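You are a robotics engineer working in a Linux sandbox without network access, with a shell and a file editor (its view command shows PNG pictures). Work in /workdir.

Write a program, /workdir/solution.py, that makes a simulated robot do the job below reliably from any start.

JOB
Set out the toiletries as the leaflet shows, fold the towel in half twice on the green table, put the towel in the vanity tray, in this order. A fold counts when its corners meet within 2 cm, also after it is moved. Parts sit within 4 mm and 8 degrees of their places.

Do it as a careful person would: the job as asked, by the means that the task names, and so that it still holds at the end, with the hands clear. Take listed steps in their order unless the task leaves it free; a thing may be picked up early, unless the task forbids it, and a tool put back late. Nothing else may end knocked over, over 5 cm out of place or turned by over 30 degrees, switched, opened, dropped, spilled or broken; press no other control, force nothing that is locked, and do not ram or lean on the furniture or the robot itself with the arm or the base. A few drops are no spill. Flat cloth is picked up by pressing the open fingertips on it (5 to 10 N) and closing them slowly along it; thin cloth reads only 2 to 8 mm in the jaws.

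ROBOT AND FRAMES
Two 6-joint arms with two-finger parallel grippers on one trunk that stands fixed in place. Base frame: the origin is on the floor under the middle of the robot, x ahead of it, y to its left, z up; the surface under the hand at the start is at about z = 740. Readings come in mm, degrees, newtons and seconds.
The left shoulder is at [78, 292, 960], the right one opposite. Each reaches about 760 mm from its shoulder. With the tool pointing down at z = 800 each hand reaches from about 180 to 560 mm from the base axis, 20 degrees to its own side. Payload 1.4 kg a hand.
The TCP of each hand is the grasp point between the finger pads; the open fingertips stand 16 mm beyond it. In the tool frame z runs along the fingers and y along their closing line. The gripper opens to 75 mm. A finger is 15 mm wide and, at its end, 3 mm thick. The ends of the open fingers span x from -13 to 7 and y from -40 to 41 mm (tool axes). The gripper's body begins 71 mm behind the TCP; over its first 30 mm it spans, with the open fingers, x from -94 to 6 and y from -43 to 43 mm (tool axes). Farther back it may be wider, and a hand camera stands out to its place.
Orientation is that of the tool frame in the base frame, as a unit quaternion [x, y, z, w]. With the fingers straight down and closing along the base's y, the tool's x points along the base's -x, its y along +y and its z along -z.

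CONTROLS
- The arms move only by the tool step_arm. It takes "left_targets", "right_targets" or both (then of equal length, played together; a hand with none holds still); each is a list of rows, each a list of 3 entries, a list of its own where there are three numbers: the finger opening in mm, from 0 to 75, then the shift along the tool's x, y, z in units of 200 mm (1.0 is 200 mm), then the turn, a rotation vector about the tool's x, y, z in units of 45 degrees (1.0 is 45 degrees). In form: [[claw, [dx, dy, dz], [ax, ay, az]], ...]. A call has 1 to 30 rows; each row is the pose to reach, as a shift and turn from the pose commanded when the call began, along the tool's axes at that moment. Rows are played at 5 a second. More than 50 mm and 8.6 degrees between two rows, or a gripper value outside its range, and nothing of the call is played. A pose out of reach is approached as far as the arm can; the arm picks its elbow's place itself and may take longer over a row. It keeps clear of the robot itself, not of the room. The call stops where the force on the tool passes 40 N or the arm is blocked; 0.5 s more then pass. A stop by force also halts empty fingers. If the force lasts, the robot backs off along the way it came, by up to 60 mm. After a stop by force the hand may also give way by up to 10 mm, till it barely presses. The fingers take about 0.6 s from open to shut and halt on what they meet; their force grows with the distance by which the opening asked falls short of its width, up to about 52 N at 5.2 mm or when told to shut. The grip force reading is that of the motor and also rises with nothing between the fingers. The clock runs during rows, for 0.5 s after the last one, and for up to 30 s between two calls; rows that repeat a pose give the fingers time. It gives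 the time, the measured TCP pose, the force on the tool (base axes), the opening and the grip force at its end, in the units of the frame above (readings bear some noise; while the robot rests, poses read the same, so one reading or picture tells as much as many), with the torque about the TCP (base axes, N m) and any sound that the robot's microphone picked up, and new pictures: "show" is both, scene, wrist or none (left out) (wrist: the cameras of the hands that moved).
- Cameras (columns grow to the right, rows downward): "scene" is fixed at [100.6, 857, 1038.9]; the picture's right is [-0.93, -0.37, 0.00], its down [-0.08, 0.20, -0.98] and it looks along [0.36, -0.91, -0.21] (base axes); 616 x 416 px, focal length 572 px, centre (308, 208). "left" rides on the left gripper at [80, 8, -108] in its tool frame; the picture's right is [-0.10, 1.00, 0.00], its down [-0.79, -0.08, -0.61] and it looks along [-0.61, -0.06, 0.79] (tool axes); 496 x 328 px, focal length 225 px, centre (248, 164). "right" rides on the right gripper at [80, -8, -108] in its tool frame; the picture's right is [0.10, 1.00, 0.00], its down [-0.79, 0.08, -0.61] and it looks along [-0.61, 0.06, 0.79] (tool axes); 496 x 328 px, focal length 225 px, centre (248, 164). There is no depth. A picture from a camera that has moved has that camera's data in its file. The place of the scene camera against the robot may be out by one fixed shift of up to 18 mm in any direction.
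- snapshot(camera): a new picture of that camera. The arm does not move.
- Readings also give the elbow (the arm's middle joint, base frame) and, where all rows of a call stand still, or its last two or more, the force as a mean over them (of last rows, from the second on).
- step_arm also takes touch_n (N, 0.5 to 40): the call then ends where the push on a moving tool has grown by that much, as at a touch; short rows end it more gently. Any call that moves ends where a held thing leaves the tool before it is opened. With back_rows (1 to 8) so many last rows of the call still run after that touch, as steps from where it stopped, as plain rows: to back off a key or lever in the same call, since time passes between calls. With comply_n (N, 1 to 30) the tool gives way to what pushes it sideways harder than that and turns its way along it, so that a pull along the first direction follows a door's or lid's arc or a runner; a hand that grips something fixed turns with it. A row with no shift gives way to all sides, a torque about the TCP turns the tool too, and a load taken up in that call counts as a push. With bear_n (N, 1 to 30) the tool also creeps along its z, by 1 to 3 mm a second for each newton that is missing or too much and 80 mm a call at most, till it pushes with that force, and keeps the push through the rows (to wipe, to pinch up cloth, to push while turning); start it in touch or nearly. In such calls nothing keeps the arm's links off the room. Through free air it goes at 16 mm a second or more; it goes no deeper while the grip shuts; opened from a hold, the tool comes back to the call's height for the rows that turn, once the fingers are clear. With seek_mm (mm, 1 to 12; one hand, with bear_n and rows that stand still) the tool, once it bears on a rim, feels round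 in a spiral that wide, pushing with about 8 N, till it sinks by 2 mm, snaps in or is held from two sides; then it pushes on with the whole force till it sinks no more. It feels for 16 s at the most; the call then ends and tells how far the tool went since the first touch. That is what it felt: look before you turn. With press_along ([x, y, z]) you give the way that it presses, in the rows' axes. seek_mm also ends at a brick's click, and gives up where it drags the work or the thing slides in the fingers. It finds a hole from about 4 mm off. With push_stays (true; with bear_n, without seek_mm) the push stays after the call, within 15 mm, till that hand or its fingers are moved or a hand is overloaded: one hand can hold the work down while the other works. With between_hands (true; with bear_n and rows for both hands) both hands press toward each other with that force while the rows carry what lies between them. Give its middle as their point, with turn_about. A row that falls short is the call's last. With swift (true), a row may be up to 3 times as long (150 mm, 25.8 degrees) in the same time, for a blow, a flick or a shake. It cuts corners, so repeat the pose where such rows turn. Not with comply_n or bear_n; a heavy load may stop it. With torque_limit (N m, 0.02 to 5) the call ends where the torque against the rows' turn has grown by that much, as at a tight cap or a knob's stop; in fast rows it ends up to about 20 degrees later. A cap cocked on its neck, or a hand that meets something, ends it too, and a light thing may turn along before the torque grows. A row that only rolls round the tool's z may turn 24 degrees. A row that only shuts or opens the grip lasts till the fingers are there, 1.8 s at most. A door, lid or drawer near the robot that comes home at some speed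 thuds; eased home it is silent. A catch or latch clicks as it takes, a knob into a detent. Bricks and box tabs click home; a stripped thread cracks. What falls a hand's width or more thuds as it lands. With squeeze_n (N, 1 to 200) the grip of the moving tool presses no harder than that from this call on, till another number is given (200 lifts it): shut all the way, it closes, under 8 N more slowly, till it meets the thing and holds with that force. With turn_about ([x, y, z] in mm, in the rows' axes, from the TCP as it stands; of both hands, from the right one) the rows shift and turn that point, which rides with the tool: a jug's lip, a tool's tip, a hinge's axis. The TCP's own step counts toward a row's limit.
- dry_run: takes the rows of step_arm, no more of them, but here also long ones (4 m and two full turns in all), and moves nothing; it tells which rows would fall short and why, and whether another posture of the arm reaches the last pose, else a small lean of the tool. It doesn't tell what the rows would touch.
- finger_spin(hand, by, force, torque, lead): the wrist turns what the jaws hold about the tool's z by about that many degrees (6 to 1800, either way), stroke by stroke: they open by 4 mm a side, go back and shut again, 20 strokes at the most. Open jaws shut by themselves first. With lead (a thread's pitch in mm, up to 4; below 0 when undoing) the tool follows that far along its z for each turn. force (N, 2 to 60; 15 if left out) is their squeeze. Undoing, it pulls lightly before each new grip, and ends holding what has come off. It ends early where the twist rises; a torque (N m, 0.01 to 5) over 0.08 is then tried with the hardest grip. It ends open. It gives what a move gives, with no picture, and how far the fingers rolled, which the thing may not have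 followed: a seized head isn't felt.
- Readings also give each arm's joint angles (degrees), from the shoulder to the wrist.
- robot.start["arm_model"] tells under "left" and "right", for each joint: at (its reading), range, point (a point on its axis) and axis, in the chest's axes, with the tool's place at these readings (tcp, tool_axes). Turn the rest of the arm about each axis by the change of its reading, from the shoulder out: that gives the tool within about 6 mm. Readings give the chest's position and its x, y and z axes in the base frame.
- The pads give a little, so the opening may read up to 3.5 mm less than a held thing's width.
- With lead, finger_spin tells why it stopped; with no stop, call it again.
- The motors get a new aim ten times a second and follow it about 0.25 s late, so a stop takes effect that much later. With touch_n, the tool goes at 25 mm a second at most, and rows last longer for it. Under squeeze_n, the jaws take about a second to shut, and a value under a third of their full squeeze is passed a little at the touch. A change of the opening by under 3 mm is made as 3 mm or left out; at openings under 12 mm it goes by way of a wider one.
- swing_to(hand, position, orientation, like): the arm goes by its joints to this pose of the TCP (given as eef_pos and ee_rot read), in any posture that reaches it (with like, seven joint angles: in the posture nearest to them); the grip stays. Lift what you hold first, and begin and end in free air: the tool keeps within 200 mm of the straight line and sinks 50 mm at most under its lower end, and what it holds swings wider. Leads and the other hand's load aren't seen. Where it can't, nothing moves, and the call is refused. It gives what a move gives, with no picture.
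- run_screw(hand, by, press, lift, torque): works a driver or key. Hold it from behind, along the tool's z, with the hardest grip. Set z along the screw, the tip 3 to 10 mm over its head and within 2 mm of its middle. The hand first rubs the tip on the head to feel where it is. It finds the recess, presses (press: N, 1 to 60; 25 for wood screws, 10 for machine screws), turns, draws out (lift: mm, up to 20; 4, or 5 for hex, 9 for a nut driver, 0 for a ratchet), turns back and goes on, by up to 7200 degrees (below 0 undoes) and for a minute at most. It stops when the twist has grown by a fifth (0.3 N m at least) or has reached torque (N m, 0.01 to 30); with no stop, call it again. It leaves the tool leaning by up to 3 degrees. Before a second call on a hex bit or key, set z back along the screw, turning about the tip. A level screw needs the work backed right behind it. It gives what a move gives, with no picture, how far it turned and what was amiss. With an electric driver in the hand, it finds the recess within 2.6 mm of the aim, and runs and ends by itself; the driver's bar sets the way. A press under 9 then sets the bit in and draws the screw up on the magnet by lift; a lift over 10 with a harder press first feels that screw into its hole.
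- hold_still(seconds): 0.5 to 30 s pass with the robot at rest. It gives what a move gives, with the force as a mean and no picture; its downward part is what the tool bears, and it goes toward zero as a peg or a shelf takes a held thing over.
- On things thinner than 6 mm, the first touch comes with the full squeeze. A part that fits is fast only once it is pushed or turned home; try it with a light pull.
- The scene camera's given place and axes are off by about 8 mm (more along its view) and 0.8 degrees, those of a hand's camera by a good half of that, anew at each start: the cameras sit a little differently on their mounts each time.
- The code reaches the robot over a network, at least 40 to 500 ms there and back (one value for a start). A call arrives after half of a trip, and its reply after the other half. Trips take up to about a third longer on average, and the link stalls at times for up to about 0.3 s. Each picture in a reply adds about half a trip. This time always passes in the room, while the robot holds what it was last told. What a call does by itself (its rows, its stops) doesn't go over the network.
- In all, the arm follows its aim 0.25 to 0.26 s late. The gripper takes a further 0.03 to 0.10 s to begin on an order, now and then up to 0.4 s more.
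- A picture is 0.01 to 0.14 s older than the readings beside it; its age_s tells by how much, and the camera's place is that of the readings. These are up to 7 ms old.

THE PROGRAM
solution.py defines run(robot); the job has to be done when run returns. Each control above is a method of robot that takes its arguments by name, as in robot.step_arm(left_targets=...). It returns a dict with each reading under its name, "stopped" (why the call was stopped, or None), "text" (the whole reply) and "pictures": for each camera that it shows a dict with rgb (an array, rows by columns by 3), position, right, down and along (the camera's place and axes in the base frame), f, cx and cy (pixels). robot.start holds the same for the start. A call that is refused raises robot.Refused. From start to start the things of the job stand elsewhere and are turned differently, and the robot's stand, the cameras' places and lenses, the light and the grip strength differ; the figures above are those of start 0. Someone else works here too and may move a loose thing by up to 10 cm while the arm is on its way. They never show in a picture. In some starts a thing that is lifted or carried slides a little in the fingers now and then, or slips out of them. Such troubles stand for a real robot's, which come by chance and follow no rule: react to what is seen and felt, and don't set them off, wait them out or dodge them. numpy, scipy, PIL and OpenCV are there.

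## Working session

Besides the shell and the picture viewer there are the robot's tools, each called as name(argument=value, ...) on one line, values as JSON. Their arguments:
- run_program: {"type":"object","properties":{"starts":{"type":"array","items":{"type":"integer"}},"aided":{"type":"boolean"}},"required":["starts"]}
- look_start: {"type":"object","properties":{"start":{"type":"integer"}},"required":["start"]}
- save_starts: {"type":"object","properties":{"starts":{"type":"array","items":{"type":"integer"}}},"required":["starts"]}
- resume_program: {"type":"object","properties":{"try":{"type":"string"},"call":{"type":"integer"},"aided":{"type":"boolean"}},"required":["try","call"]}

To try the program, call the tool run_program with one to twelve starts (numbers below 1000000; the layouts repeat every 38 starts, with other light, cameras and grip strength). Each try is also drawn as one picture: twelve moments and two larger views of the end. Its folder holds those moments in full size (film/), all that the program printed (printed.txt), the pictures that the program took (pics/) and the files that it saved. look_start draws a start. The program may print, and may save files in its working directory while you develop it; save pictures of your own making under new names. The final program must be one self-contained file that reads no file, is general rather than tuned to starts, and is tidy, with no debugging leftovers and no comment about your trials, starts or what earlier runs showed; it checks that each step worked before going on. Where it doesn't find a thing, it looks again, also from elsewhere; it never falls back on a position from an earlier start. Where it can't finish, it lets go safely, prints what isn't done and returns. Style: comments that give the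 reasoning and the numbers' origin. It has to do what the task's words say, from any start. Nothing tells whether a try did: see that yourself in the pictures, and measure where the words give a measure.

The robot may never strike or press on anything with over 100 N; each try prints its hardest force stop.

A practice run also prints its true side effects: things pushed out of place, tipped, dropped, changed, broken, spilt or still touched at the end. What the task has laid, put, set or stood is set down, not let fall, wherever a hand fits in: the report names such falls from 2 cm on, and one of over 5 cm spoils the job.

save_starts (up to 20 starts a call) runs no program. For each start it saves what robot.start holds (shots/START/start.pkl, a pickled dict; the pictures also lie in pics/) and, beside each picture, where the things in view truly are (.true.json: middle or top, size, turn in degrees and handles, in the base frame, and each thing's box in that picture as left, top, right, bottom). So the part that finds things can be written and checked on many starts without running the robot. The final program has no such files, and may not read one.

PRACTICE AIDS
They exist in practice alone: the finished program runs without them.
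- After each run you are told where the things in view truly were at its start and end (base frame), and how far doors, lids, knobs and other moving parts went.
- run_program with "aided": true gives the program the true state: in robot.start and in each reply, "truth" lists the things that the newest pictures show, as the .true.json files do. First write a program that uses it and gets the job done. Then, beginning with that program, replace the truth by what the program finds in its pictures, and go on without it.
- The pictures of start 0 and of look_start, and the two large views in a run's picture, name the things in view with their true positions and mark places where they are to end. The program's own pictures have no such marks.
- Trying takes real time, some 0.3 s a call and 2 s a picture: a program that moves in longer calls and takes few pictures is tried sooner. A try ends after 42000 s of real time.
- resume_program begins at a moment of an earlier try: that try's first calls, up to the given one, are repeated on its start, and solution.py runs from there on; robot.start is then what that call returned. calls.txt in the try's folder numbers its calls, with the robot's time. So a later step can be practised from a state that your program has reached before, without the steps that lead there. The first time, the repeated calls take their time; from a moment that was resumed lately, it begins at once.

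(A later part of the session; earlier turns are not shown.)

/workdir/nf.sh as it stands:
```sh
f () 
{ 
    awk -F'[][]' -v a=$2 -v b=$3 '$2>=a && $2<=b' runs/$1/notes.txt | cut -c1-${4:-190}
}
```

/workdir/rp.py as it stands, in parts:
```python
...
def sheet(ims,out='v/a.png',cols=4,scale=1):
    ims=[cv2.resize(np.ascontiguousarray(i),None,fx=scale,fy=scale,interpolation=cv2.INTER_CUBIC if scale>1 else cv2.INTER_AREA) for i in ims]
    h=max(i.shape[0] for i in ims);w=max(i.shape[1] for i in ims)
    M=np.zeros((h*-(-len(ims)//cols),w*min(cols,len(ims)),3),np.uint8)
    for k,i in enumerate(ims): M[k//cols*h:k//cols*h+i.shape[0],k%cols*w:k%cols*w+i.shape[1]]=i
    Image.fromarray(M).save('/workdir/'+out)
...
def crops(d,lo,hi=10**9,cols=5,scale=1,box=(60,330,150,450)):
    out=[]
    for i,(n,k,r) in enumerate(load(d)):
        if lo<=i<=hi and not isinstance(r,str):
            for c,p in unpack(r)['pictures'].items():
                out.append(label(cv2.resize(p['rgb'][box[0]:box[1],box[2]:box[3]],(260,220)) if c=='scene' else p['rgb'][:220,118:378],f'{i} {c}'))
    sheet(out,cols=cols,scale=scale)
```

run_program(starts=[19,34,26,21,36,0,1,2,3,4,5,6], aided=true)

```text
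start 19: the program ran to its end; ended at 1815 s after 1011 calls; force stops 0; side effects: none; picture: runs/043_start19/film.png
truly, at the start (base frame, mm): lotion bottle middle [235.0, 246.0, 779.0], turned -159.0 degrees; mouthwash bottle middle [397.0, 119.0, 779.0], turned -100.0 degrees; bath gel bottle middle [389.0, 295.0, 779.0], turned -135.0 degrees; dental kit middle [433.0, 67.0, 785.0], turned -46.0 degrees; wrapped soap middle [536.0, -25.0, 750.0], turned -45.0 degrees; towel middle [313.0, 524.0, 761.0], its own corners [[291.0, 548.0, 743.0], [411.0, 520.0, 744.0], [382.0, 442.0, 765.0], [192.0, 518.0, 743.0]], 29% lying open; green table top [467.0, 495.0, 740.0], turned -45.0 degrees; vanity tray top [573.0, 233.0, 746.0], turned -45.0 degrees
truly, at the end (base frame, mm): lotion bottle middle [749.0, 213.0, 787.0], turned -147.0 degrees; mouthwash bottle middle [713.0, 178.0, 787.0], turned -66.0 degrees; bath gel bottle middle [677.0, 142.0, 787.0], turned -137.0 degrees; dental kit middle [642.0, 107.0, 793.0], turned -44.0 degrees; wrapped soap middle [600.0, 64.0, 768.0], turned -7.0 degrees; towel middle [266.0, 436.0, 745.0], its own corners [[324.0, 663.0, 745.0], [389.0, 303.0, 744.0], [230.0, 205.0, 743.0], [71.0, 556.0, 750.0]], 90% lying open; green table top [467.0, 495.0, 740.0], turned -45.0 degrees; vanity tray top [573.0, 233.0, 746.0], turned -45.0 degrees; vanity tray middle [598.0, 209.0, 752.0], turned -45.0 degrees
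Stopped, since the right arm did not get to its goal. Not done: fold the towel twice and put it in the tray.

start 34: the program ran to its end; ended at 4182 s after 2329 calls; force stops 0; side effects: none; picture: runs/043_start34/film.png
truly, at the start (base frame, mm): lotion bottle middle [498.0, 31.0, 779.0], turned -170.0 degrees; mouthwash bottle middle [346.0, 171.0, 779.0], turned -61.0 degrees; bath gel bottle middle [416.0, 131.0, 779.0], turned 146.0 degrees; dental kit middle [448.0, 84.0, 785.0], turned 20.0 degrees; wrapped soap middle [630.0, -22.0, 750.0], turned -7.0 degrees; towel middle [227.0, 544.0, 760.0], its own corners [[207.0, 569.0, 743.0], [317.0, 527.0, 743.0], [287.0, 434.0, 745.0], [108.0, 564.0, 743.0]], 31% lying open; green table top [431.0, 530.0, 740.0], turned -45.0 degrees; vanity tray top [538.0, 268.0, 746.0], turned -45.0 degrees; vanity tray middle [562.0, 244.0, 752.0], turned -45.0 degrees; leaflet middle [693.0, 540.0, 873.0], turned -50.0 degrees
truly, at the end (base frame, mm): lotion bottle middle [714.0, 248.0, 787.0], turned 154.0 degrees; mouthwash bottle middle [678.0, 214.0, 787.0], turned -14.0 degrees; bath gel bottle middle [643.0, 178.0, 787.0], turned -172.0 degrees; dental kit middle [607.0, 142.0, 793.0], turned 135.0 degrees; wrapped soap middle [564.0, 102.0, 768.0], turned 16.0 degrees; towel middle [514.0, 248.0, 759.0], its own corners [[403.0, 278.0, 776.0], [405.0, 280.0, 769.0], [406.0, 273.0, 760.0], [410.0, 270.0, 776.0]], 26% lying open; green table top [431.0, 530.0, 740.0], turned -45.0 degrees; vanity tray top [538.0, 268.0, 746.0], turned -45.0 degrees; vanity tray middle [562.0, 244.0, 752.0], turned -45.0 degrees

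start 26: the program ran to its end; ended at 1137 s after 567 calls; force stops 0; side effects: none; picture: runs/043_start26/film.png
truly, at the start (base frame, mm): lotion bottle middle [380.0, -43.0, 779.0], turned -157.0 degrees; mouthwash bottle middle [368.0, -458.0, 779.0], turned -52.0 degrees; bath gel bottle middle [427.0, 29.0, 779.0], turned 111.0 degrees; dental kit middle [266.0, -412.0, 785.0], turned 105.0 degrees; wrapped soap middle [279.0, -288.0, 750.0], turned -2.0 degrees; towel middle [427.0, 111.0, 764.0], its own corners [[442.0, 132.0, 743.0], [488.0, 38.0, 743.0], [413.0, -4.0, 799.0], [351.0, 206.0, 743.0]], 29% lying open; green table top [580.0, 20.0, 740.0], turned -90.0 degrees; vanity tray top [470.0, -241.0, 746.0], turned -90.0 degrees; vanity tray middle [470.0, -275.0, 752.0], turned -90.0 degrees
truly, at the end (base frame, mm): lotion bottle middle [580.0, -379.0, 787.0], turned 142.0 degrees; mouthwash bottle middle [530.0, -379.0, 787.0], turned -23.0 degrees; bath gel bottle middle [481.0, -379.0, 787.0], turned 46.0 degrees; dental kit middle [431.0, -379.0, 793.0], turned 91.0 degrees; wrapped soap middle [371.0, -379.0, 768.0], turned -71.0 degrees; towel middle [435.0, -238.0, 759.0], its own corners [[367.0, -148.0, 754.0], [370.0, -148.0, 776.0], [379.0, -138.0, 775.0], [369.0, -145.0, 766.0]], 25% lying open; green table top [580.0, 20.0, 740.0], turned -90.0 degrees; vanity tray top [470.0, -241.0, 746.0], turned -90.0 degrees; vanity tray middle [470.0, -275.0, 752.0], turned -90.0 degrees

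start 21: the program ran to its end; ended at 5190 s after 2828 calls; force stops 0; side effects: none; picture: runs/043_start21/film.png
truly, at the start (base frame, mm): lotion bottle middle [396.0, -180.0, 779.0], turned -53.0 degrees; mouthwash bottle middle [417.0, 122.0, 779.0], turned -24.0 degrees; bath gel bottle middle [454.0, 18.0, 779.0], turned 48.0 degrees; dental kit middle [509.0, -386.0, 785.0], turned -48.0 degrees; wrapped soap middle [368.0, -276.0, 750.0], turned -147.0 degrees; towel middle [524.0, 220.0, 762.0], its own corners [[530.0, 251.0, 743.0], [578.0, 137.0, 744.0], [502.0, 116.0, 774.0], [445.0, 323.0, 743.0]], 28% lying open; green table top [680.0, 120.0, 740.0], turned -90.0 degrees; vanity tray top [570.0, -141.0, 746.0], turned -90.0 degrees; vanity tray middle [570.0, -175.0, 752.0], turned -90.0 degrees
truly, at the end (base frame, mm): lotion bottle middle [675.0, -281.0, 787.0], turned -73.0 degrees; mouthwash bottle middle [626.0, -287.0, 787.0], turned -61.0 degrees; bath gel bottle middle [577.0, -293.0, 787.0], turned 13.0 degrees; dental kit middle [527.0, -299.0, 793.0], turned -83.0 degrees; wrapped soap middle [467.0, -307.0, 768.0], turned -139.0 degrees; towel middle [510.0, -168.0, 759.0], its own corners [[442.0, -80.0, 749.0], [437.0, -82.0, 768.0], [445.0, -71.0, 767.0], [444.0, -78.0, 757.0]], 26% lying open; green table top [680.0, 120.0, 740.0], turned -90.0 degrees; vanity tray top [550.0, -158.0, 746.0], turned -83.0 degrees; vanity tray middle [554.0, -192.0, 752.0], turned -83.0 degrees

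start 36: the program ran to its end; ended at 744 s after 475 calls; force stops 0; side effects: none; picture: runs/043_start36/film.png
truly, at the start (base frame, mm): lotion bottle middle [565.0, 117.0, 779.0], turned -154.0 degrees; mouthwash bottle middle [439.0, 0.0, 779.0], turned -74.0 degrees; bath gel bottle middle [440.0, 117.0, 779.0], turned -169.0 degrees; dental kit middle [474.0, -355.0, 785.0], turned -162.0 degrees; wrapped soap middle [431.0, -202.0, 750.0], turned 60.0 degrees; towel middle [560.0, 332.0, 761.0], its own corners [[561.0, 367.0, 743.0], [618.0, 254.0, 744.0], [551.0, 223.0, 774.0], [471.0, 428.0, 743.0]], 28% lying open; green table top [730.0, 170.0, 740.0], turned -90.0 degrees; vanity tray top [620.0, -91.0, 746.0], turned -90.0 degrees
truly, at the end (base frame, mm): lotion bottle middle [731.0, -227.0, 787.0], turned -142.0 degrees; mouthwash bottle middle [680.0, -229.0, 787.0], turned -115.0 degrees; bath gel bottle middle [629.0, -229.0, 787.0], turned 140.0 degrees; dental kit middle [580.0, -229.0, 793.0], turned -90.0 degrees; wrapped soap middle [521.0, -230.0, 768.0], turned 50.0 degrees; towel middle [570.0, -90.0, 759.0], its own corners [[498.0, -3.0, 749.0], [494.0, -8.0, 768.0], [497.0, 4.0, 764.0], [500.0, 2.0, 756.0]], 26% lying open; green table top [730.0, 170.0, 740.0], turned -90.0 degrees; vanity tray top [620.0, -91.0, 746.0], turned -90.0 degrees

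start 0: the program ran to its end; ended at 1093 s after 699 calls; force stops 0; side effects: none; picture: runs/043_start0/film.png
truly, at the start (base frame, mm): lotion bottle middle [371.0, 185.0, 779.0], turned 177.0 degrees; mouthwash bottle middle [467.0, 154.0, 779.0], turned 16.0 degrees; bath gel bottle middle [321.0, -171.0, 779.0], turned -171.0 degrees; dental kit middle [473.0, -358.0, 785.0], turned 52.0 degrees; wrapped soap middle [318.0, 3.0, 750.0], turned -2.0 degrees; towel middle [483.0, 265.0, 760.0], its own corners [[502.0, 305.0, 743.0], [526.0, 184.0, 744.0], [438.0, 149.0, 744.0], [431.0, 386.0, 743.0]], 31% lying open; green table top [630.0, 170.0, 740.0], turned -90.0 degrees; vanity tray top [520.0, -91.0, 746.0], turned -90.0 degrees; vanity tray middle [520.0, -125.0, 752.0], turned -90.0 degrees
truly, at the end (base frame, mm): lotion bottle middle [629.0, -228.0, 787.0], turned 122.0 degrees; mouthwash bottle middle [581.0, -229.0, 787.0], turned -21.0 degrees; bath gel bottle middle [531.0, -229.0, 787.0], turned 147.0 degrees; dental kit middle [480.0, -228.0, 793.0], turned 90.0 degrees; wrapped soap middle [421.0, -229.0, 768.0], turned -57.0 degrees; towel middle [469.0, -94.0, 759.0], its own corners [[393.0, -21.0, 749.0], [390.0, -7.0, 770.0], [392.0, -1.0, 766.0], [394.0, -12.0, 756.0]], 26% lying open; green table top [630.0, 170.0, 740.0], turned -90.0 degrees; vanity tray top [520.0, -91.0, 746.0], turned -90.0 degrees; vanity tray middle [520.0, -125.0, 752.0], turned -90.0 degrees

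start 1: the program ran to its end; ended at 3683 s after 1878 calls; force stops 0; side effects: none; picture: runs/043_start1/film.png
truly, at the start (base frame, mm): lotion bottle middle [430.0, 69.0, 779.0], turned 90.0 degrees; mouthwash bottle middle [443.0, -75.0, 779.0], turned 164.0 degrees; bath gel bottle middle [449.0, -278.0, 779.0], turned 85.0 degrees; dental kit middle [400.0, -146.0, 785.0], turned -89.0 degrees; wrapped soap middle [544.0, -404.0, 750.0], turned -158.0 degrees; towel middle [536.0, 372.0, 762.0], its own corners [[544.0, 408.0, 743.0], [600.0, 292.0, 743.0], [539.0, 264.0, 770.0], [454.0, 470.0, 743.0]], 30% lying open; green table top [730.0, 170.0, 740.0], turned -90.0 degrees; vanity tray top [620.0, -91.0, 746.0], turned -90.0 degrees; vanity tray middle [620.0, -125.0, 752.0], turned -90.0 degrees
truly, at the end (base frame, mm): lotion bottle middle [731.0, -228.0, 787.0], turned 40.0 degrees; mouthwash bottle middle [680.0, -229.0, 787.0], turned 85.0 degrees; bath gel bottle middle [631.0, -228.0, 787.0], turned 81.0 degrees; dental kit middle [581.0, -229.0, 793.0], turned -90.0 degrees; wrapped soap middle [521.0, -229.0, 768.0], turned -164.0 degrees; towel middle [597.0, 242.0, 752.0], its own corners [[690.0, 345.0, 743.0], [645.0, 54.0, 743.0], [405.0, 169.0, 754.0], [710.0, 343.0, 743.0]], 49% lying open; green table top [730.0, 170.0, 740.0], turned -90.0 degrees; vanity tray top [620.0, -91.0, 746.0], turned -90.0 degrees; vanity tray middle [620.0, -125.0, 752.0], turned -90.0 degrees; leaflet middle [919.0, 98.0, 873.0], turned -77.0 degrees
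Stopped, since the towel could not be spread out. Not done: fold the towel twice and put it in the tray.

start 2: the program ran to its end; ended at 1024 s after 552 calls; force stops 0; side effects: none; picture: runs/043_start2/film.png
truly, at the start (base frame, mm): lotion bottle middle [329.0, -387.0, 779.0], turned 47.0 degrees; mouthwash bottle middle [305.0, 117.0, 779.0], turned 123.0 degrees; bath gel bottle middle [391.0, 57.0, 779.0], turned -28.0 degrees; dental kit middle [236.0, -207.0, 785.0], turned 74.0 degrees; wrapped soap middle [214.0, -274.0, 750.0], turned -172.0 degrees; towel middle [309.0, 242.0, 759.0], its own corners [[315.0, 272.0, 743.0], [362.0, 170.0, 744.0], [271.0, 117.0, 743.0], [235.0, 356.0, 743.0]], 32% lying open; green table top [530.0, 120.0, 740.0], turned -90.0 degrees; vanity tray top [420.0, -141.0, 746.0], turned -90.0 degrees; vanity tray middle [420.0, -175.0, 752.0], turned -90.0 degrees; leaflet middle [695.0, -27.0, 873.0], turned -86.0 degrees
truly, at the end (base frame, mm): lotion bottle middle [531.0, -279.0, 787.0], turned 71.0 degrees; mouthwash bottle middle [481.0, -279.0, 787.0], turned 65.0 degrees; bath gel bottle middle [430.0, -279.0, 787.0], turned -71.0 degrees; dental kit middle [380.0, -279.0, 793.0], turned 91.0 degrees; wrapped soap middle [320.0, -279.0, 768.0], turned -148.0 degrees; towel middle [386.0, -144.0, 759.0], its own corners [[322.0, -54.0, 751.0], [322.0, -52.0, 770.0], [320.0, -44.0, 765.0], [326.0, -48.0, 756.0]], 26% lying open; green table top [530.0, 120.0, 740.0], turned -90.0 degrees; vanity tray top [420.0, -141.0, 746.0], turned -90.0 degrees; vanity tray middle [420.0, -175.0, 752.0], turned -90.0 degrees

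start 3: the program ran to its end; ended at 671 s after 448 calls; force stops 0; side effects: none; picture: runs/043_start3/film.png
truly, at the start (base frame, mm): lotion bottle middle [403.0, 119.0, 779.0], turned -58.0 degrees; mouthwash bottle middle [442.0, -349.0, 779.0], turned -98.0 degrees; bath gel bottle middle [524.0, 89.0, 779.0], turned -15.0 degrees; dental kit middle [383.0, -205.0, 785.0], turned 98.0 degrees; wrapped soap middle [372.0, -386.0, 750.0], turned 74.0 degrees; towel middle [537.0, 314.0, 761.0], its own corners [[525.0, 342.0, 743.0], [629.0, 270.0, 743.0], [586.0, 215.0, 754.0], [420.0, 358.0, 743.0]], 29% lying open; green table top [680.0, 120.0, 740.0], turned -90.0 degrees; vanity tray top [570.0, -141.0, 746.0], turned -90.0 degrees; vanity tray middle [570.0, -175.0, 752.0], turned -90.0 degrees
truly, at the end (base frame, mm): lotion bottle middle [680.0, -278.0, 787.0], turned -112.0 degrees; mouthwash bottle middle [630.0, -278.0, 787.0], turned -94.0 degrees; bath gel bottle middle [580.0, -278.0, 787.0], turned -58.0 degrees; dental kit middle [529.0, -279.0, 793.0], turned 90.0 degrees; wrapped soap middle [470.0, -279.0, 768.0], turned 93.0 degrees; towel middle [524.0, -142.0, 760.0], its own corners [[454.0, -56.0, 749.0], [544.0, -101.0, 770.0], [448.0, -45.0, 766.0], [456.0, -57.0, 757.0]], 26% lying open; green table top [680.0, 120.0, 740.0], turned -90.0 degrees; vanity tray top [570.0, -141.0, 746.0], turned -90.0 degrees; vanity tray middle [570.0, -175.0, 752.0], turned -90.0 degrees

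start 4: the program ran to its end; ended at 809 s after 518 calls; force stops 0; side effects: none; picture: runs/043_start4/film.png
truly, at the start (base frame, mm): lotion bottle middle [428.0, -17.0, 779.0], turned 111.0 degrees; mouthwash bottle middle [376.0, -220.0, 779.0], turned -85.0 degrees; bath gel bottle middle [363.0, -148.0, 779.0], turned -58.0 degrees; dental kit middle [375.0, 35.0, 785.0], turned 71.0 degrees; wrapped soap middle [450.0, -449.0, 750.0], turned -15.0 degrees; towel middle [557.0, 177.0, 761.0], its own corners [[560.0, 204.0, 742.0], [613.0, 96.0, 744.0], [534.0, 76.0, 773.0], [476.0, 278.0, 743.0]], 28% lying open; green table top [680.0, 70.0, 740.0], turned -90.0 degrees; vanity tray top [570.0, -191.0, 746.0], turned -90.0 degrees; vanity tray middle [570.0, -225.0, 752.0], turned -90.0 degrees
truly, at the end (base frame, mm): lotion bottle middle [680.0, -328.0, 787.0], turned 29.0 degrees; mouthwash bottle middle [629.0, -327.0, 787.0], turned -93.0 degrees; bath gel bottle middle [581.0, -329.0, 787.0], turned -84.0 degrees; dental kit middle [531.0, -329.0, 793.0], turned 90.0 degrees; wrapped soap middle [471.0, -329.0, 768.0], turned 11.0 degrees; towel middle [521.0, -187.0, 759.0], its own corners [[447.0, -104.0, 749.0], [448.0, -101.0, 771.0], [451.0, -92.0, 767.0], [448.0, -98.0, 755.0]], 25% lying open; green table top [680.0, 70.0, 740.0], turned -90.0 degrees; vanity tray top [570.0, -191.0, 746.0], turned -90.0 degrees; vanity tray middle [570.0, -225.0, 752.0], turned -90.0 degrees

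start 5: the program ran to its end; ended at 864 s after 505 calls; force stops 0; side effects: none; picture: runs/043_start5/film.png
truly, at the start (base frame, mm): lotion bottle middle [373.0, -16.0, 779.0], turned 157.0 degrees; mouthwash bottle middle [424.0, 128.0, 779.0], turned 86.0 degrees; bath gel bottle middle [393.0, -82.0, 779.0], turned 153.0 degrees; dental kit middle [385.0, -136.0, 785.0], turned -83.0 degrees; wrapped soap middle [479.0, -381.0, 750.0], turned -97.0 degrees; towel middle [518.0, 202.0, 762.0], its own corners [[519.0, 236.0, 743.0], [584.0, 131.0, 744.0], [510.0, 98.0, 772.0], [426.0, 290.0, 743.0]], 28% lying open; green table top [680.0, 120.0, 740.0], turned -90.0 degrees; vanity tray top [570.0, -141.0, 746.0], turned -90.0 degrees; vanity tray middle [570.0, -175.0, 752.0], turned -90.0 degrees
truly, at the end (base frame, mm): lotion bottle middle [681.0, -279.0, 787.0], turned 135.0 degrees; mouthwash bottle middle [631.0, -278.0, 787.0], turned 28.0 degrees; bath gel bottle middle [581.0, -278.0, 787.0], turned -134.0 degrees; dental kit middle [529.0, -279.0, 793.0], turned -89.0 degrees; wrapped soap middle [472.0, -278.0, 768.0], turned -81.0 degrees; towel middle [522.0, -141.0, 759.0], its own corners [[455.0, -51.0, 751.0], [446.0, -58.0, 770.0], [455.0, -45.0, 764.0], [455.0, -51.0, 757.0]], 27% lying open; green table top [680.0, 120.0, 740.0], turned -90.0 degrees; vanity tray top [570.0, -141.0, 746.0], turned -90.0 degrees; vanity tray middle [570.0, -175.0, 752.0], turned -90.0 degrees

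start 6: the program ran to its end; ended at 816 s after 521 calls; force stops 0; side effects: none; picture: runs/043_start6/film.png
truly, at the start (base frame, mm): lotion bottle middle [419.0, 54.0, 779.0], turned 118.0 degrees; mouthwash bottle middle [395.0, -52.0, 779.0], turned 39.0 degrees; bath gel bottle middle [389.0, -157.0, 779.0], turned 139.0 degrees; dental kit middle [361.0, -311.0, 785.0], turned 155.0 degrees; wrapped soap middle [481.0, -402.0, 750.0], turned -109.0 degrees; towel middle [566.0, 309.0, 762.0], its own corners [[571.0, 336.0, 743.0], [628.0, 226.0, 743.0], [555.0, 202.0, 773.0], [486.0, 399.0, 743.0]], 28% lying open; green table top [680.0, 120.0, 740.0], turned -90.0 degrees; vanity tray top [570.0, -141.0, 746.0], turned -90.0 degrees; vanity tray middle [570.0, -175.0, 752.0], turned -90.0 degrees
truly, at the end (base frame, mm): lotion bottle middle [681.0, -278.0, 787.0], turned 173.0 degrees; mouthwash bottle middle [631.0, -278.0, 787.0], turned 9.0 degrees; bath gel bottle middle [581.0, -279.0, 787.0], turned 123.0 degrees; dental kit middle [530.0, -279.0, 793.0], turned 90.0 degrees; wrapped soap middle [470.0, -279.0, 768.0], turned -102.0 degrees; towel middle [520.0, -144.0, 759.0], its own corners [[452.0, -55.0, 749.0], [448.0, -60.0, 767.0], [452.0, -48.0, 760.0], [452.0, -55.0, 755.0]], 25% lying open; green table top [680.0, 120.0, 740.0], turned -90.0 degrees; vanity tray top [570.0, -141.0, 746.0], turned -90.0 degrees; vanity tray middle [570.0, -175.0, 752.0], turned -90.0 degrees
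```

```bash
cd /workdir; for s in 19 34 26 21 36 0 1 2 3 4 5 6; do echo "== $s"; grep -E "FAILED|SETOUT|SPREAD|FOLD1|FOLD2|STAGED|STOWED|DONE|TROUBLE|REFUSED|inset|widths|\] real|spread:|plucked|taken" runs/043_start$s/notes.txt | sed -E 's/SPREAD.*/SPREAD/; s/(FOLD1|FOLD2) .* D/\1 D/; s/(STAGED|STOWED) .* D/\1 D/; s/(plucked|taken) .*/\1/' | tr '\n' ' ' | cut -c1-2500; echo; done
```

```text
== 19
[254] SETOUT [345] SPREAD [372] FOLD1 D [15, 28] [385]   widths [125.2 124.7] [385] FAILED 1 the first fold is askew [402] plucked [627] SPREAD [654] FOLD1 D [10, 24] [667]   widths [134.2 132.4] [670]   inset 2 23.50 True [670] FAILED 1 the towel's corners do not meet [689] plucked [994] taken [1003] spread: stopped in row 8 (right hand): the arm was blocked (arm near the robot's body); the commanded pose is now the measured one [1006] FAILED 0 the right arm did not get to its goal     self.lay_out(*taken)     note("spread:", failure); self.set_down()  #dbg [1011] real 1774.63 cpu 62.50 

== 34
[235] TROUBLE the soap is not where it was put [245] SETOUT [311] SPREAD [320] FAILED 0 a part of the towel is out of reach [369] SPREAD [396] FOLD1 D [8, 15] [409]   widths [141.1 144.2] [412]   inset 2 5.00 True [415]   inset 2 22.00 True [415] FAILED 1 the towel's corners do not meet [432] plucked [660] plucked [946] SPREAD [973] FOLD1 D [14, 19] [986]   widths [133.4 132.5] [989]   inset 2 31.00 True [989] FAILED 1 the towel's corners do not meet [1008] plucked [1255] spread: the towel is not in the fingers [1403] plucked [1589] SPREAD [1615] FOLD1 D [33, 16] [1628]   widths [133.5 124.1] [1628] FAILED 1 the first fold is askew [1646] plucked [2026] plucked [2196] SPREAD [2223] FOLD1 D [10, 8] [2236]   widths [141.3 144.9] [2239]   inset 2 9.00 True [2242]   inset 2 14.00 True [2259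] FOLD2 D [11] [2273]   inset 4 14.00 True [2295] STAGED D 10 [2311] FAILED 2 the left arm did not get to its goal [2322] STOWED D 11 [2329] DONE [2329] real 3825.65 cpu 117.01 

== 26
[326] SETOUT [435] SPREAD [462] FOLD1 D [10, 10] [472]   widths [139.9 143.8] [475]   inset 2 5.59 True [478]   inset 2 15.81 True [495] FOLD2 D [23] [509]   inset 4 1.00 True [535] STAGED D 22 [560] STOWED D 15 [567] DONE [567] real 1124.93 cpu 124.67 

== 21
[224] SETOUT [373] SPREAD [389] FAILED 0 stopped in row 13 (left hand): the held thing left the tool; the commanded pose is now the measured one [833] taken [834] spread: the towel is not in the fingers [839] FAILED 0 the left arm did not get to its goal [841] FAILED 0 the right arm did not get to its goal [925] taken [929] spread: stopped in row 12 (left hand): the held thing left the tool; the commanded pose is now the measured one [1043] spread: the towel is not in the fingers [1458] FAILED 0 the towel could not be spread out [1568] spread: the towel is not in the fingers [1756] plucked [1757] spread: the towel is not in the fingers [1845] spread: a part of the towel is out of reach [1973] plucked [2093] FAILED 0 the towel could not be spread out [2208] plucked [2209] spread: the towel is not in the fingers [2348] plucked [2539] plucked [2694] SPREAD [2720] FOLD1 D [7, 11] [2730]   widths [134.8 137.4] [2733]   inset 2 5.00 True [2736]   inset 2 6.00 True [2753] FOLD2 D [17] [2768]   inset 4 13.00 True [2795] STAGED D 16 [2821] STOWED D 13 [2828] DONE [2828] real 4510.65 cpu 131.38 

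== 36
[247] SETOUT [335] SPREAD [361] FOLD1 D [9, 10] [375]   widths [139.2 138. ] [378]   inset 2 9.00 True [381]   inset 2 10.44 True [398] FOLD2 D [15] [409]   inset 4 6.50 True [436] STAGED D 14 [468] STOWED D 12 [475] DONE [475] real 759.29 cpu 28.53 

== 0
[134] TROUBLE stopped in row 4 (right hand): the held thing left the tool; the commanded pose is now the measured one [243] SETOUT [523] SPREAD [533] FAILED 0 the towel is not in the fingers [564] SPREAD [591] FOLD1 D [12, 12] [604]   widths [139.1 138.7] [607]   inset 2 7.00 True [610]   inset 2 9.12 True [627] FOLD2 D [22] [641]   inset 4 7.50 True [667] STAGED D 22 [692] STOWED D 20 [699] DONE [699] real 1012.89 cpu 39.44 

== 1
[237] SETOUT [338] SPREAD [368] FOLD1 D [10, 19] [388]   widths [136.9 133.9] [391]   inset 2 2.00 True [394]   inset 2 30.01 True [394] FAILED 1 the towel's corners do not meet [417] plucked [809] spread: the towel is not in the fingers [969] spread: the right arm did not get to its goal [1022] taken [1096] FAILED 0 the towel could not be spread out [1167] SPREAD [1194] FOLD1 D [5, 14] [1204]   widths [142. 142.] [1207]   inset 2 5.00 True [1210]   inset 2 38.27 True [1210] FAILED 1 the towel's corners do not meet [1228] plucked [1484] spread: the towel is not in the fingers [1601] plucked [1750] plucked [1876] FAILED 0 the towel could not be spread out [1878] real 3114.74 cpu 93.52 

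== 2
[249] SETOUT [382] taken [418] SPREAD [444] FOLD1 D [9, 11] [457]   widths [136.1 138. ] [460]   inset 2 8.00 True [463]   inset 2 7.00 True [480] FOLD2 D [14] [494]   inset 4 1.00 True [520] STAGED D 12 [545] STOWED D 10 [552] DONE [552] real 997.52 cpu 32.22 

== 3
[257] SETOUT [314] SPREAD [340] FOLD1 D [2, 57] [353]   widths [140.1 130.4] [356]   inset 2 8.00 True [359]   inset 2 8.50 True [376] FOLD2 D [16, 2, 14] [390]   inset 4 3.00 True [416] STAGED D 112 [441] STOWED D 111 [448] DONE [448] real 711.23 cpu 25.93 

== 4
[281] SETOUT [381] SPREAD [408] FOLD1 D [6, 9] [421]   widths [141.9 139.9] [424]   inset 2 8.00 True [427]   inset 2 11.40 True [444] FOLD2 D [15] [458]   inset 4 5.83 True [485] STAGED D 14 [511] STOWED D 12 [518] DONE [518] real 797.23 cpu 27.33 

== 5
[235] SETOUT [370] SPREAD [396] FOLD1 D [7, 12] [410]   widths [138.5 139.9] [413]   inset 2 6.50 True [416]   inset 2 12.04 True [433] FOLD2 D [16] [447]   inset 4 10.00 True [473] STAGED D 15 [498] STOWED D 15 [505] DONE [505] real 842.21 cpu 29.67 

== 6
[80] TROUBLE stopped in row 1 (right hand): the held thing left the tool; the commanded pose is now the measured one [298] SETOUT [347] FAILED 0 the left arm did not get to its goal [389] SPREAD [415] FOLD1 D [6, 13] [425]   widths [140.4 140.9] [428]   inset 2 3.50 True [431]   inset 2 7.00 True [448] FOLD2 D [13] [462]   inset 4 5.10 True [488] STAGED D 11 [514] STOWED D 12 [521] DONE [521] real 817.62 cpu 34.78 
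```

```bash
cd /workdir && source nf.sh; f 043_start3 305 392 170; python3 -c "
from rp import *
crops('043_start3',314,360,cols=6)"
```

```text
[314] shot 3 cover 1.01 [[648. 462. 748.] [678.  68. 744.] [405.  48. 743.] [375. 443. 743.]] 1.00
[314] misses [6.01 6.89]
[314] stroke [ 0.62  0.09  0.    0.   -2.87] lack 0.62
[314] SPREAD [[375.7 450.8 745.5] [396.3  56.3 745.5]]
[322]   corner left [372.6 447.1 742.8] -39.60 [0.88 1.  ]
[322]   corner right [403.9  50.  742.8] 50.60 [0.91 1.  ]
[322] hover [[280,228,8],[310,-165,4],[37,-185,3],[7,210,3]]   D []
[324]   pinch left [-7.26 -4.53  1.27] gap 2.40 [-4.3 -1.5  8.1] pitch 0
[324]   pinch right [-4.53  4.49  2.18] gap 2.40 [-3.8 -1.1  6.1] pitch 15
[326] pinched [[276,229,8],[308,-166,4],[50,-169,13],[21,200,14]] tips [[22,188,5],[52,-155,6]] D []
[327]   led left [-3.17 -3.71 -1.95] [0 0 0] gap 2.40
[327]   led right [-1.73  5.27 -0.15] [ 0 15  8] gap 2.40
[328]   led left [-3.47 -4.83 -1.36] [ 0  0 16] gap 2.40
[328]   led right [ 1.97  5.87 -2.63] [ 0 15 16] gap 2.40
[329] hanging [[-41,199,48],[31,-188,55],[-23,-184,319],[-28,188,321]] tips [[-24,173,313],[-18,-172,313]] D [17, 54]
[330]   led left [-0.1  -4.5   0.94] [0 0 0] gap 2.40
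[330]   led right [-2.55  3.92  0.32] [ 0 15 16] gap 2.40
[331]   led left [ 0.45 -4.4  -0.02] [0 0 0] gap 2.40
[331]   led right [3.73 5.86 0.07] [ 0 15  0] gap 2.40
[335]   corner left [350.7 435.1 742.8] -45.00 [0.88 1.  ]
[335]   corner right [382.5  38.9 742.8] 42.40 [0.86 1.  ]
[336] coming back [[-13,196,3],[52,-189,3],[57,-187,83],[55,186,84]] tips [[55,174,77],[59,-172,78]] D [69, 5]
[337]   led left [-0.14 -5.07 -0.18] [0 0 0] gap 2.40
[337]   led right [6.79 7.32 5.06] [ 0 15  0] gap 2.40
[337] down [[-16,198,3],[42,-183,3],[33,-172,27],[-3,199,24]] tips [[-2,186,16],[33,-156,22]] D [13, 14]
[340] FOLD1 [[-14,196,3],[28,-185,3],[-28,-177,7],[-14,198,14]]   D [2, 57]
[353] shot 3 cover 0.49 [[354. 429. 743.] [396.  48. 743.] [340.  56. 747.] [354. 431. 754.]] 0.48
[353]   widths [140.1 130.4]
[353] strip [[-14,196,3],[28,-185,3],[-28,-177,7],[-14,198,14]]   D [2, 57]
[356]   corner left [349.7 437.3 742.8] -45.40 [0.79 1.  ]
[356]   inset 2 8.00 True
[359]   corner left [340.4  57.4 742.8] 27.00 [0.73 1.  ]
[359]   inset 2 8.50 True
[366]   pinch left [-5.59 -0.69  2.51] gap 7.80 [ 2.3 -3.9  6.3] pitch 0
[367] pinched [[-12,195,3],[27,-188,3],[-25,-187,25],[-11,197,13]] tips [[39,-168,9]] D [2, 52]
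[369]   led left [-0.54  0.12  0.34] [0 0 0] gap 7.30
[371] over [[-12,195,3],[78,125,66],[-21,160,85],[-11,197,13]] tips [[46,148,75]] D [36, 2, 38]
[372]   led left [-0.23 -0.07  0.24] [0 0 0] gap 7.30
[373] down [[-12,195,3],[75,153,24],[-15,197,43],[-11,197,13]] tips [[47,172,30]] D [4, 2, 4]
[376] FOLD2 [[-12,195,3],[78,146,25],[-19,209,13],[-12,197,9]]   D [16, 2, 14]
[387] shot 3 cover 0.24 [[356. 428. 743.] [446. 380. 765.] [349. 442. 753.] [356. 430. 749.]] 0.27
[387] packet [-154.3  521.6  740. ] 88.50 [210.3 143.2   0. ]
[390]   corner left [346.9 439.5 742.8] -40.30 [0.8 1. ]
[390]   inset 4 3.00 True
```

View /workdir/v/a.png

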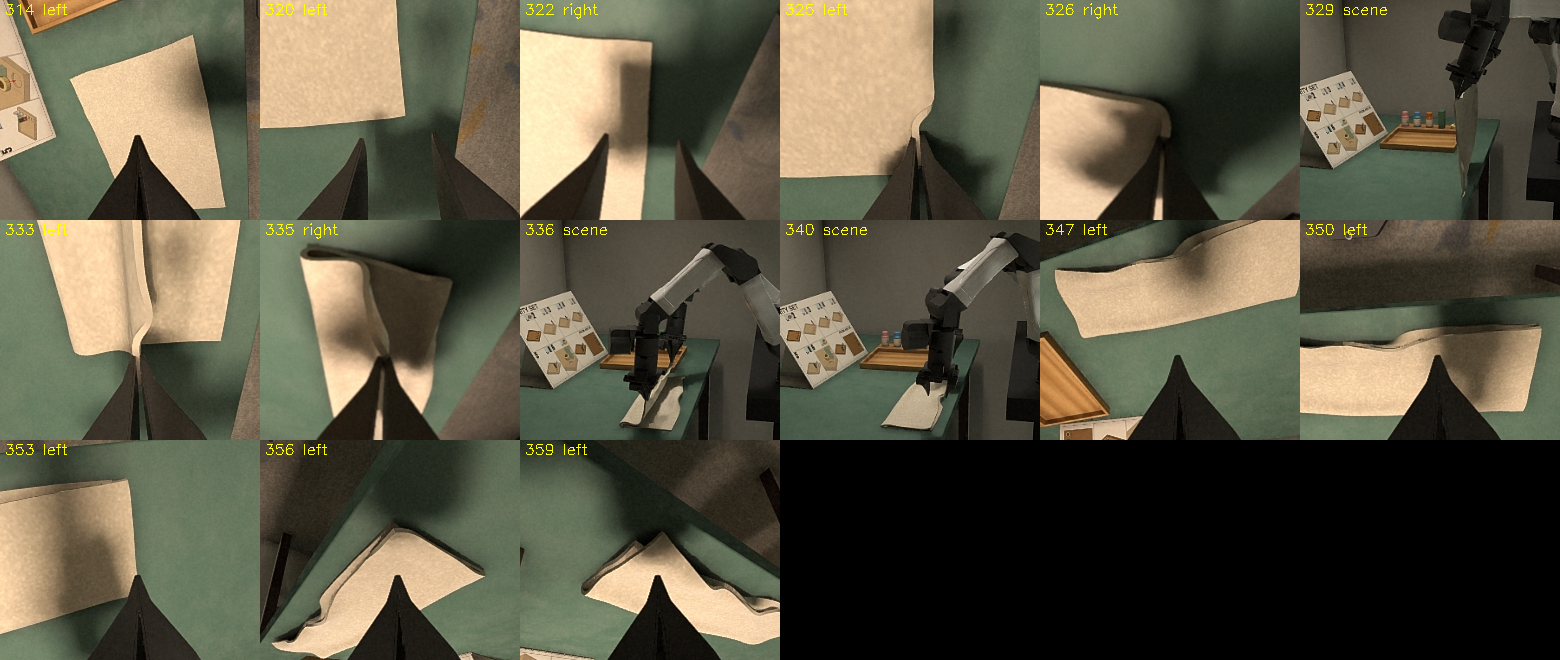

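```bash
cd /workdir && cat > an3.py <<'EOF'
import glob,re,sys,ast,numpy as np
for f in sorted(sum((glob.glob(f'runs/{r}_start*/notes.txt') for r in sys.argv[1:]),[])):
    cur={}
    for l in open(f):
        m=re.match(r'\[(\d+)\] (hover|pinched|hanging|coming back|down|FOLD1) (\[\[\S+\]\])',l)
        if not m: continue
        cur[m[2]]=np.array(ast.literal_eval(m[3]))
        if m[2]=='FOLD1' and 'hanging' in cur:
            H=cur['hanging']; o=np.argsort(H[:,2]); lo=sorted(o[:2],key=lambda i:-H[i,1]); hi=sorted(o[2:],key=lambda i:-H[i,1])
            B,Dn,F,Hv,P=cur['coming back'],cur['down'],cur['FOLD1'],cur['hover'],cur['pinched']
            s=lambda a:' '.join('%4d'%x for x in np.ravel(a))
            print(f[5:-10].ljust(12),m[1].rjust(4),'pinch dz',s(P[hi,2]),'| hang',s(H[lo,0]-H[hi,0]),s(H[lo,2]),'| laid',s(B[lo,0]),'| down',s((Dn[hi]-Dn[lo])[:,:2]),'| fold',s((F[hi]-F[lo])[:,:2]))
            cur={}
EOF
python3 an3.py 041 042 043
```

```text
041_start12   347 pinch dz   12    8 | hang    5   14   52   44 | laid   -1    0 | down   15   -1   13   13 | fold    2    4   -2   12
041_start13   405 pinch dz   13   22 | hang  -16  -24   48   57 | laid   -7    0 | down   14    0   12   27 | fold    2    4   -4   14
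041_start14   408 pinch dz   11   10 | hang    8   13   45   41 | laid   -6    0 | down   14    6    7   12 | fold    3    8   -5   12
041_start15   400 pinch dz   11   17 | hang  -17   19   49   50 | laid   -6    1 | down   14   -2   15   19 | fold    2    2    0   12
041_start17   372 pinch dz   13   11 | hang  -11    5   48   47 | laid  -15  -16 | down   13    5   12   21 | fold    1    4   -6   15
041_start18   445 pinch dz    2    5 | hang  -17   13   73   43 | laid   30   -2 | down   17   -6   13    6 | fold   -2    5   -1    7
041_start20   371 pinch dz    2   14 | hang  -17   -8   78   40 | laid   25  -12 | down   13   -5   16    9 | fold   -6    2   -1    5
041_start22   340 pinch dz    1    3 | hang   -4   14   77   37 | laid   36  -10 | down   19   -5    4    6 | fold   -1    8    1    5
042_start21   455 pinch dz   15   14 | hang  -27  -18   54   49 | laid  -13  -20 | down   15    1   14   25 | fold    2    5   -3   14
042_start24   375 pinch dz   11    3 | hang   -1   17   46   40 | laid   -8  -14 | down   10    0    1   17 | fold    6    7   -1   14
042_start24   484 pinch dz   27   20 | hang   15   33   62   68 | laid   32   42 | down   -4    5  -12   14 | fold  -19   10  -23   15
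042_start24   725 pinch dz   29    5 | hang   24   19   67   66 | laid   39   36 | down   -1   -5   -9   15 | fold  -23    8  -31   12
042_start24   927 pinch dz   16   21 | hang   23   14   47   53 | laid   -3    5 | down    1    9   -7   33 | fold    0   10  -18   18
042_start25   375 pinch dz    5    5 | hang  -13   34   57   62 | laid    5   50 | down   16   -1   24   10 | fold    2    5    9   10
042_start25   643 pinch dz   22    3 | hang   17   17   66   68 | laid   19   43 | down   10    6   16   14 | fold  -21    5  -41   14
042_start25   860 pinch dz   16    7 | hang   -3    8   47   43 | laid   -5  -11 | down    7    1   11   17 | fold    1    5   -2   13
042_start27   362 pinch dz   13   16 | hang   -9   25   47   44 | laid   -6    2 | down    7    0   12   11 | fold    4    6    0    9
042_start28   364 pinch dz    4    6 | hang    5    4   72   67 | laid   30   29 | down    5    4   20   15 | fold  -27    3  -37   13
042_start29   331 pinch dz   11    6 | hang  -38    5   56   40 | laid   -4    3 | down   14    2   10    5 | fold    2    7   -3   10
042_start30   406 pinch dz   14   14 | hang  -27   15   50   42 | laid   -3    4 | down   14    1    9   21 | fold    0    4   -8   11
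042_start31   408 pinch dz    2    4 | hang  -28   19   66   64 | laid   12   38 | down    7    3   13   17 | fold   -7   11  -48   18
042_start31   675 pinch dz    3    3 | hang  -13    4   68   68 | laid   23   18 | down    7    5    1   13 | fold  -26    3  -27   12
042_start31   785 pinch dz   12   14 | hang  -17  -13   48   45 | laid   -7   -8 | down   14    4   10   20 | fold    1    7   -4   12
042_start32   410 pinch dz    7   12 | hang  -38    6   74   42 | laid   16    0 | down   19   -2   11    7 | fold   -1    5   -1   10
042_start32   614 pinch dz   13    6 | hang    1   12   72   69 | laid   26   47 | down   15    0   -6   14 | fold  -26    4  -31   12
042_start32   921 pinch dz   11   17 | hang    7   20   47   45 | laid    3   -3 | down   -4    1   -6   21 | fold   -6    7  -13   14
042_start32  1032 pinch dz   12    3 | hang   29   25   49   35 | laid   -3  -14 | down   10   -2    5   20 | fold    4    7    1   17
042_start33   362 pinch dz   13    2 | hang  -12   16   50   44 | laid  -13   -6 | down   14    2   12   13 | fold    3    6   -1   16
042_start33   925 pinch dz   27   18 | hang    4   13   62   49 | laid   10    2 | down   15   -4   10   15 | fold  -10    1   -5    4
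042_start33  1022 pinch dz   33   35 | hang    3   40   79   78 | laid   49   42 | down    5  -20   17   17 | fold  -31    0  -31   12
042_start36   491 pinch dz    3    7 | hang   10   16   69   75 | laid  131   77 | down    5    6   15   13 | fold  -25   11  -36   19
042_start36   635 pinch dz   12    3 | hang  -11  -10   42   35 | laid   88   25 | down   15    3    8   15 | fold    3    7    0   11
042_start36   866 pinch dz   12    3 | hang  -14   -4   51   55 | laid  103   43 | down    6    0    5   18 | fold    1    6    1    9
042_start36  1102 pinch dz   21   16 | hang   22   16   51   53 | laid   99   54 | down   15    1   14   14 | fold    2    5  -10   11
043_start0    591 pinch dz   17   16 | hang  -37   -6   52   40 | laid  -12    2 | down   18   11   14   18 | fold    5   11   -2   12
043_start1    368 pinch dz   12    2 | hang  -29   25   53   61 | laid   -1   22 | down   16    4   15   16 | fold    0   10    5   18
043_start1   1194 pinch dz   16   13 | hang  -10  -17   43   71 | laid   -6    7 | down   14    6   12   19 | fold   -1    5   -3   14
043_start19   372 pinch dz   10    9 | hang    8   38   45   56 | laid    6   52 | down   -4    8  -23    2 | fold  -13    8  -28    4
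043_start19   654 pinch dz   18    9 | hang   55   25   54   51 | laid   14   14 | down    0    4   -6   21 | fold   -3   10  -20   13
043_start2    444 pinch dz   12   12 | hang  -19   20   51   44 | laid   -3    9 | down   16    4   14   10 | fold    4    8   -4   10
043_start21  2720 pinch dz   15   15 | hang   -6   -5   51   48 | laid  -10   -9 | down    9    2   14   19 | fold    1    7   -3   11
043_start26   462 pinch dz   13   14 | hang  -35    8   53   32 | laid   -1  -12 | down   14    8   17    9 | fold    1   11    4    9
043_start3    340 pinch dz   14   13 | hang  -13   54   48   55 | laid  -13   52 | down   13    1   -9   11 | fold    0    2  -56    8
043_start34   396 pinch dz   15   13 | hang   -4   20   47   54 | laid  -12   -8 | down   14    8   14   11 | fold    0    8   -3   15
043_start34   973 pinch dz    5   16 | hang    4    9   40   68 | laid   -2   32 | down    3   14   -5   15 | fold    0   14  -10   16
043_start34  1615 pinch dz   13   10 | hang  -27   -1   50   51 | laid  -22   33 | down   24    4  -15    4 | fold   14    8  -33    0
043_start34  2223 pinch dz   17   11 | hang  -35  -18   60   47 | laid   -2    2 | down   14    6    4   15 | fold    2    8   -3    9
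043_start36   361 pinch dz   15    3 | hang    5   13   49   34 | laid   -1   -6 | down   16    7    7   14 | fold    3    9    0   10
043_start4    408 pinch dz   15    8 | hang   -6   18   50   43 | laid  -12   -3 | down   14    3   14    9 | fold    2    6    0    9
043_start5    396 pinch dz   15   17 | hang  -34    8   54   43 | laid  -12   -6 | down   14    6   11   15 | fold    1    7    2   12
043_start6    415 pinch dz   13   14 | hang    5    7   52   50 | laid    9    1 | down   13    0   17   21 | fold    1    6   -4   12
```

```bash
cd /workdir && cat >> rp.py <<'EOF'
def shots(d,lo=0,hi=10**9,cols=8,scale=0.42,step=1):
    fs=[f for f in sorted(glob.glob(f'/workdir/runs/{d}/shot*.png')) if lo<=int(f[-8:-4])<=hi][::step]
    sheet([cv2.imread(f)[...,::-1] for f in fs],cols=cols,scale=scale); print(len(fs))
EOF
source nf.sh; f 043_start21 373 400 170; python3 -c "
from rp import *
shots('043_start21',373,1100,cols=8)"
```

```text
[373] shot 3 cover 0.97 [[618. 418. 743.] [639.  20. 743.] [362.  12. 743.] [341. 408. 743.]] 1.00
[373] misses [1.34 8.49]
[373] stroke [ 4.96  1.71  0.02  0.   -1.56] lack 4.96
[373] SPREAD [[346.1 406.6 745.5] [366.8  12.1 745.5]]
[381]   corner left [342.4 407.2 742.8] -42.00 [0.84 1.  ]
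[381]   corner right [359.4  10.8 742.8] 45.60 [0.9 1. ]
[381] hover [[234,198,3],[256,-199,3],[-21,-207,3],[-43,188,3]]   D []
[383]   pinch left [-9.92 -1.78 -5.4 ] gap 2.20 [-2.6 -0.3  3.4] pitch 0
[383]   pinch right [-4.75  3.15  2.12] gap 2.80 [-2.8 -1.8  7.8] pitch 0
[385] pinched [[231,199,3],[247,-200,3],[-7,-197,10],[-32,185,13]] tips [[-28,165,-2],[-7,-182,6]] D []
[386]   led left [-1.86 -0.79 -0.6 ] [0 0 0] gap 2.20
[386]   led right [-0.94  3.07  0.37] [0 0 8] gap 2.80
[387]    >> step_arm stopped in row 13 (left hand): the held thing left the tool; the commanded pose is now the measured one
[387] STOPPED stopped in row 13 (left hand): the held thing left the tool; the commanded pose is now the measured one
[389] FAILED 0 stopped in row 13 (left hand): the held thing left the tool; the commanded pose is now the measured one
[390] forth 290
[392]   led right [ 1.76 -2.68  0.44] [0 0 0] gap 2.70
[393] laid out [[17,-86,3],[223,-168,46],[3,-199,26],[64,-165,6]] tips [[2,-181,20]] D [70]
[395] site [383.5 219.2 740. ] 0 [-195.  400.  740.] 26.96 26.96
46
```

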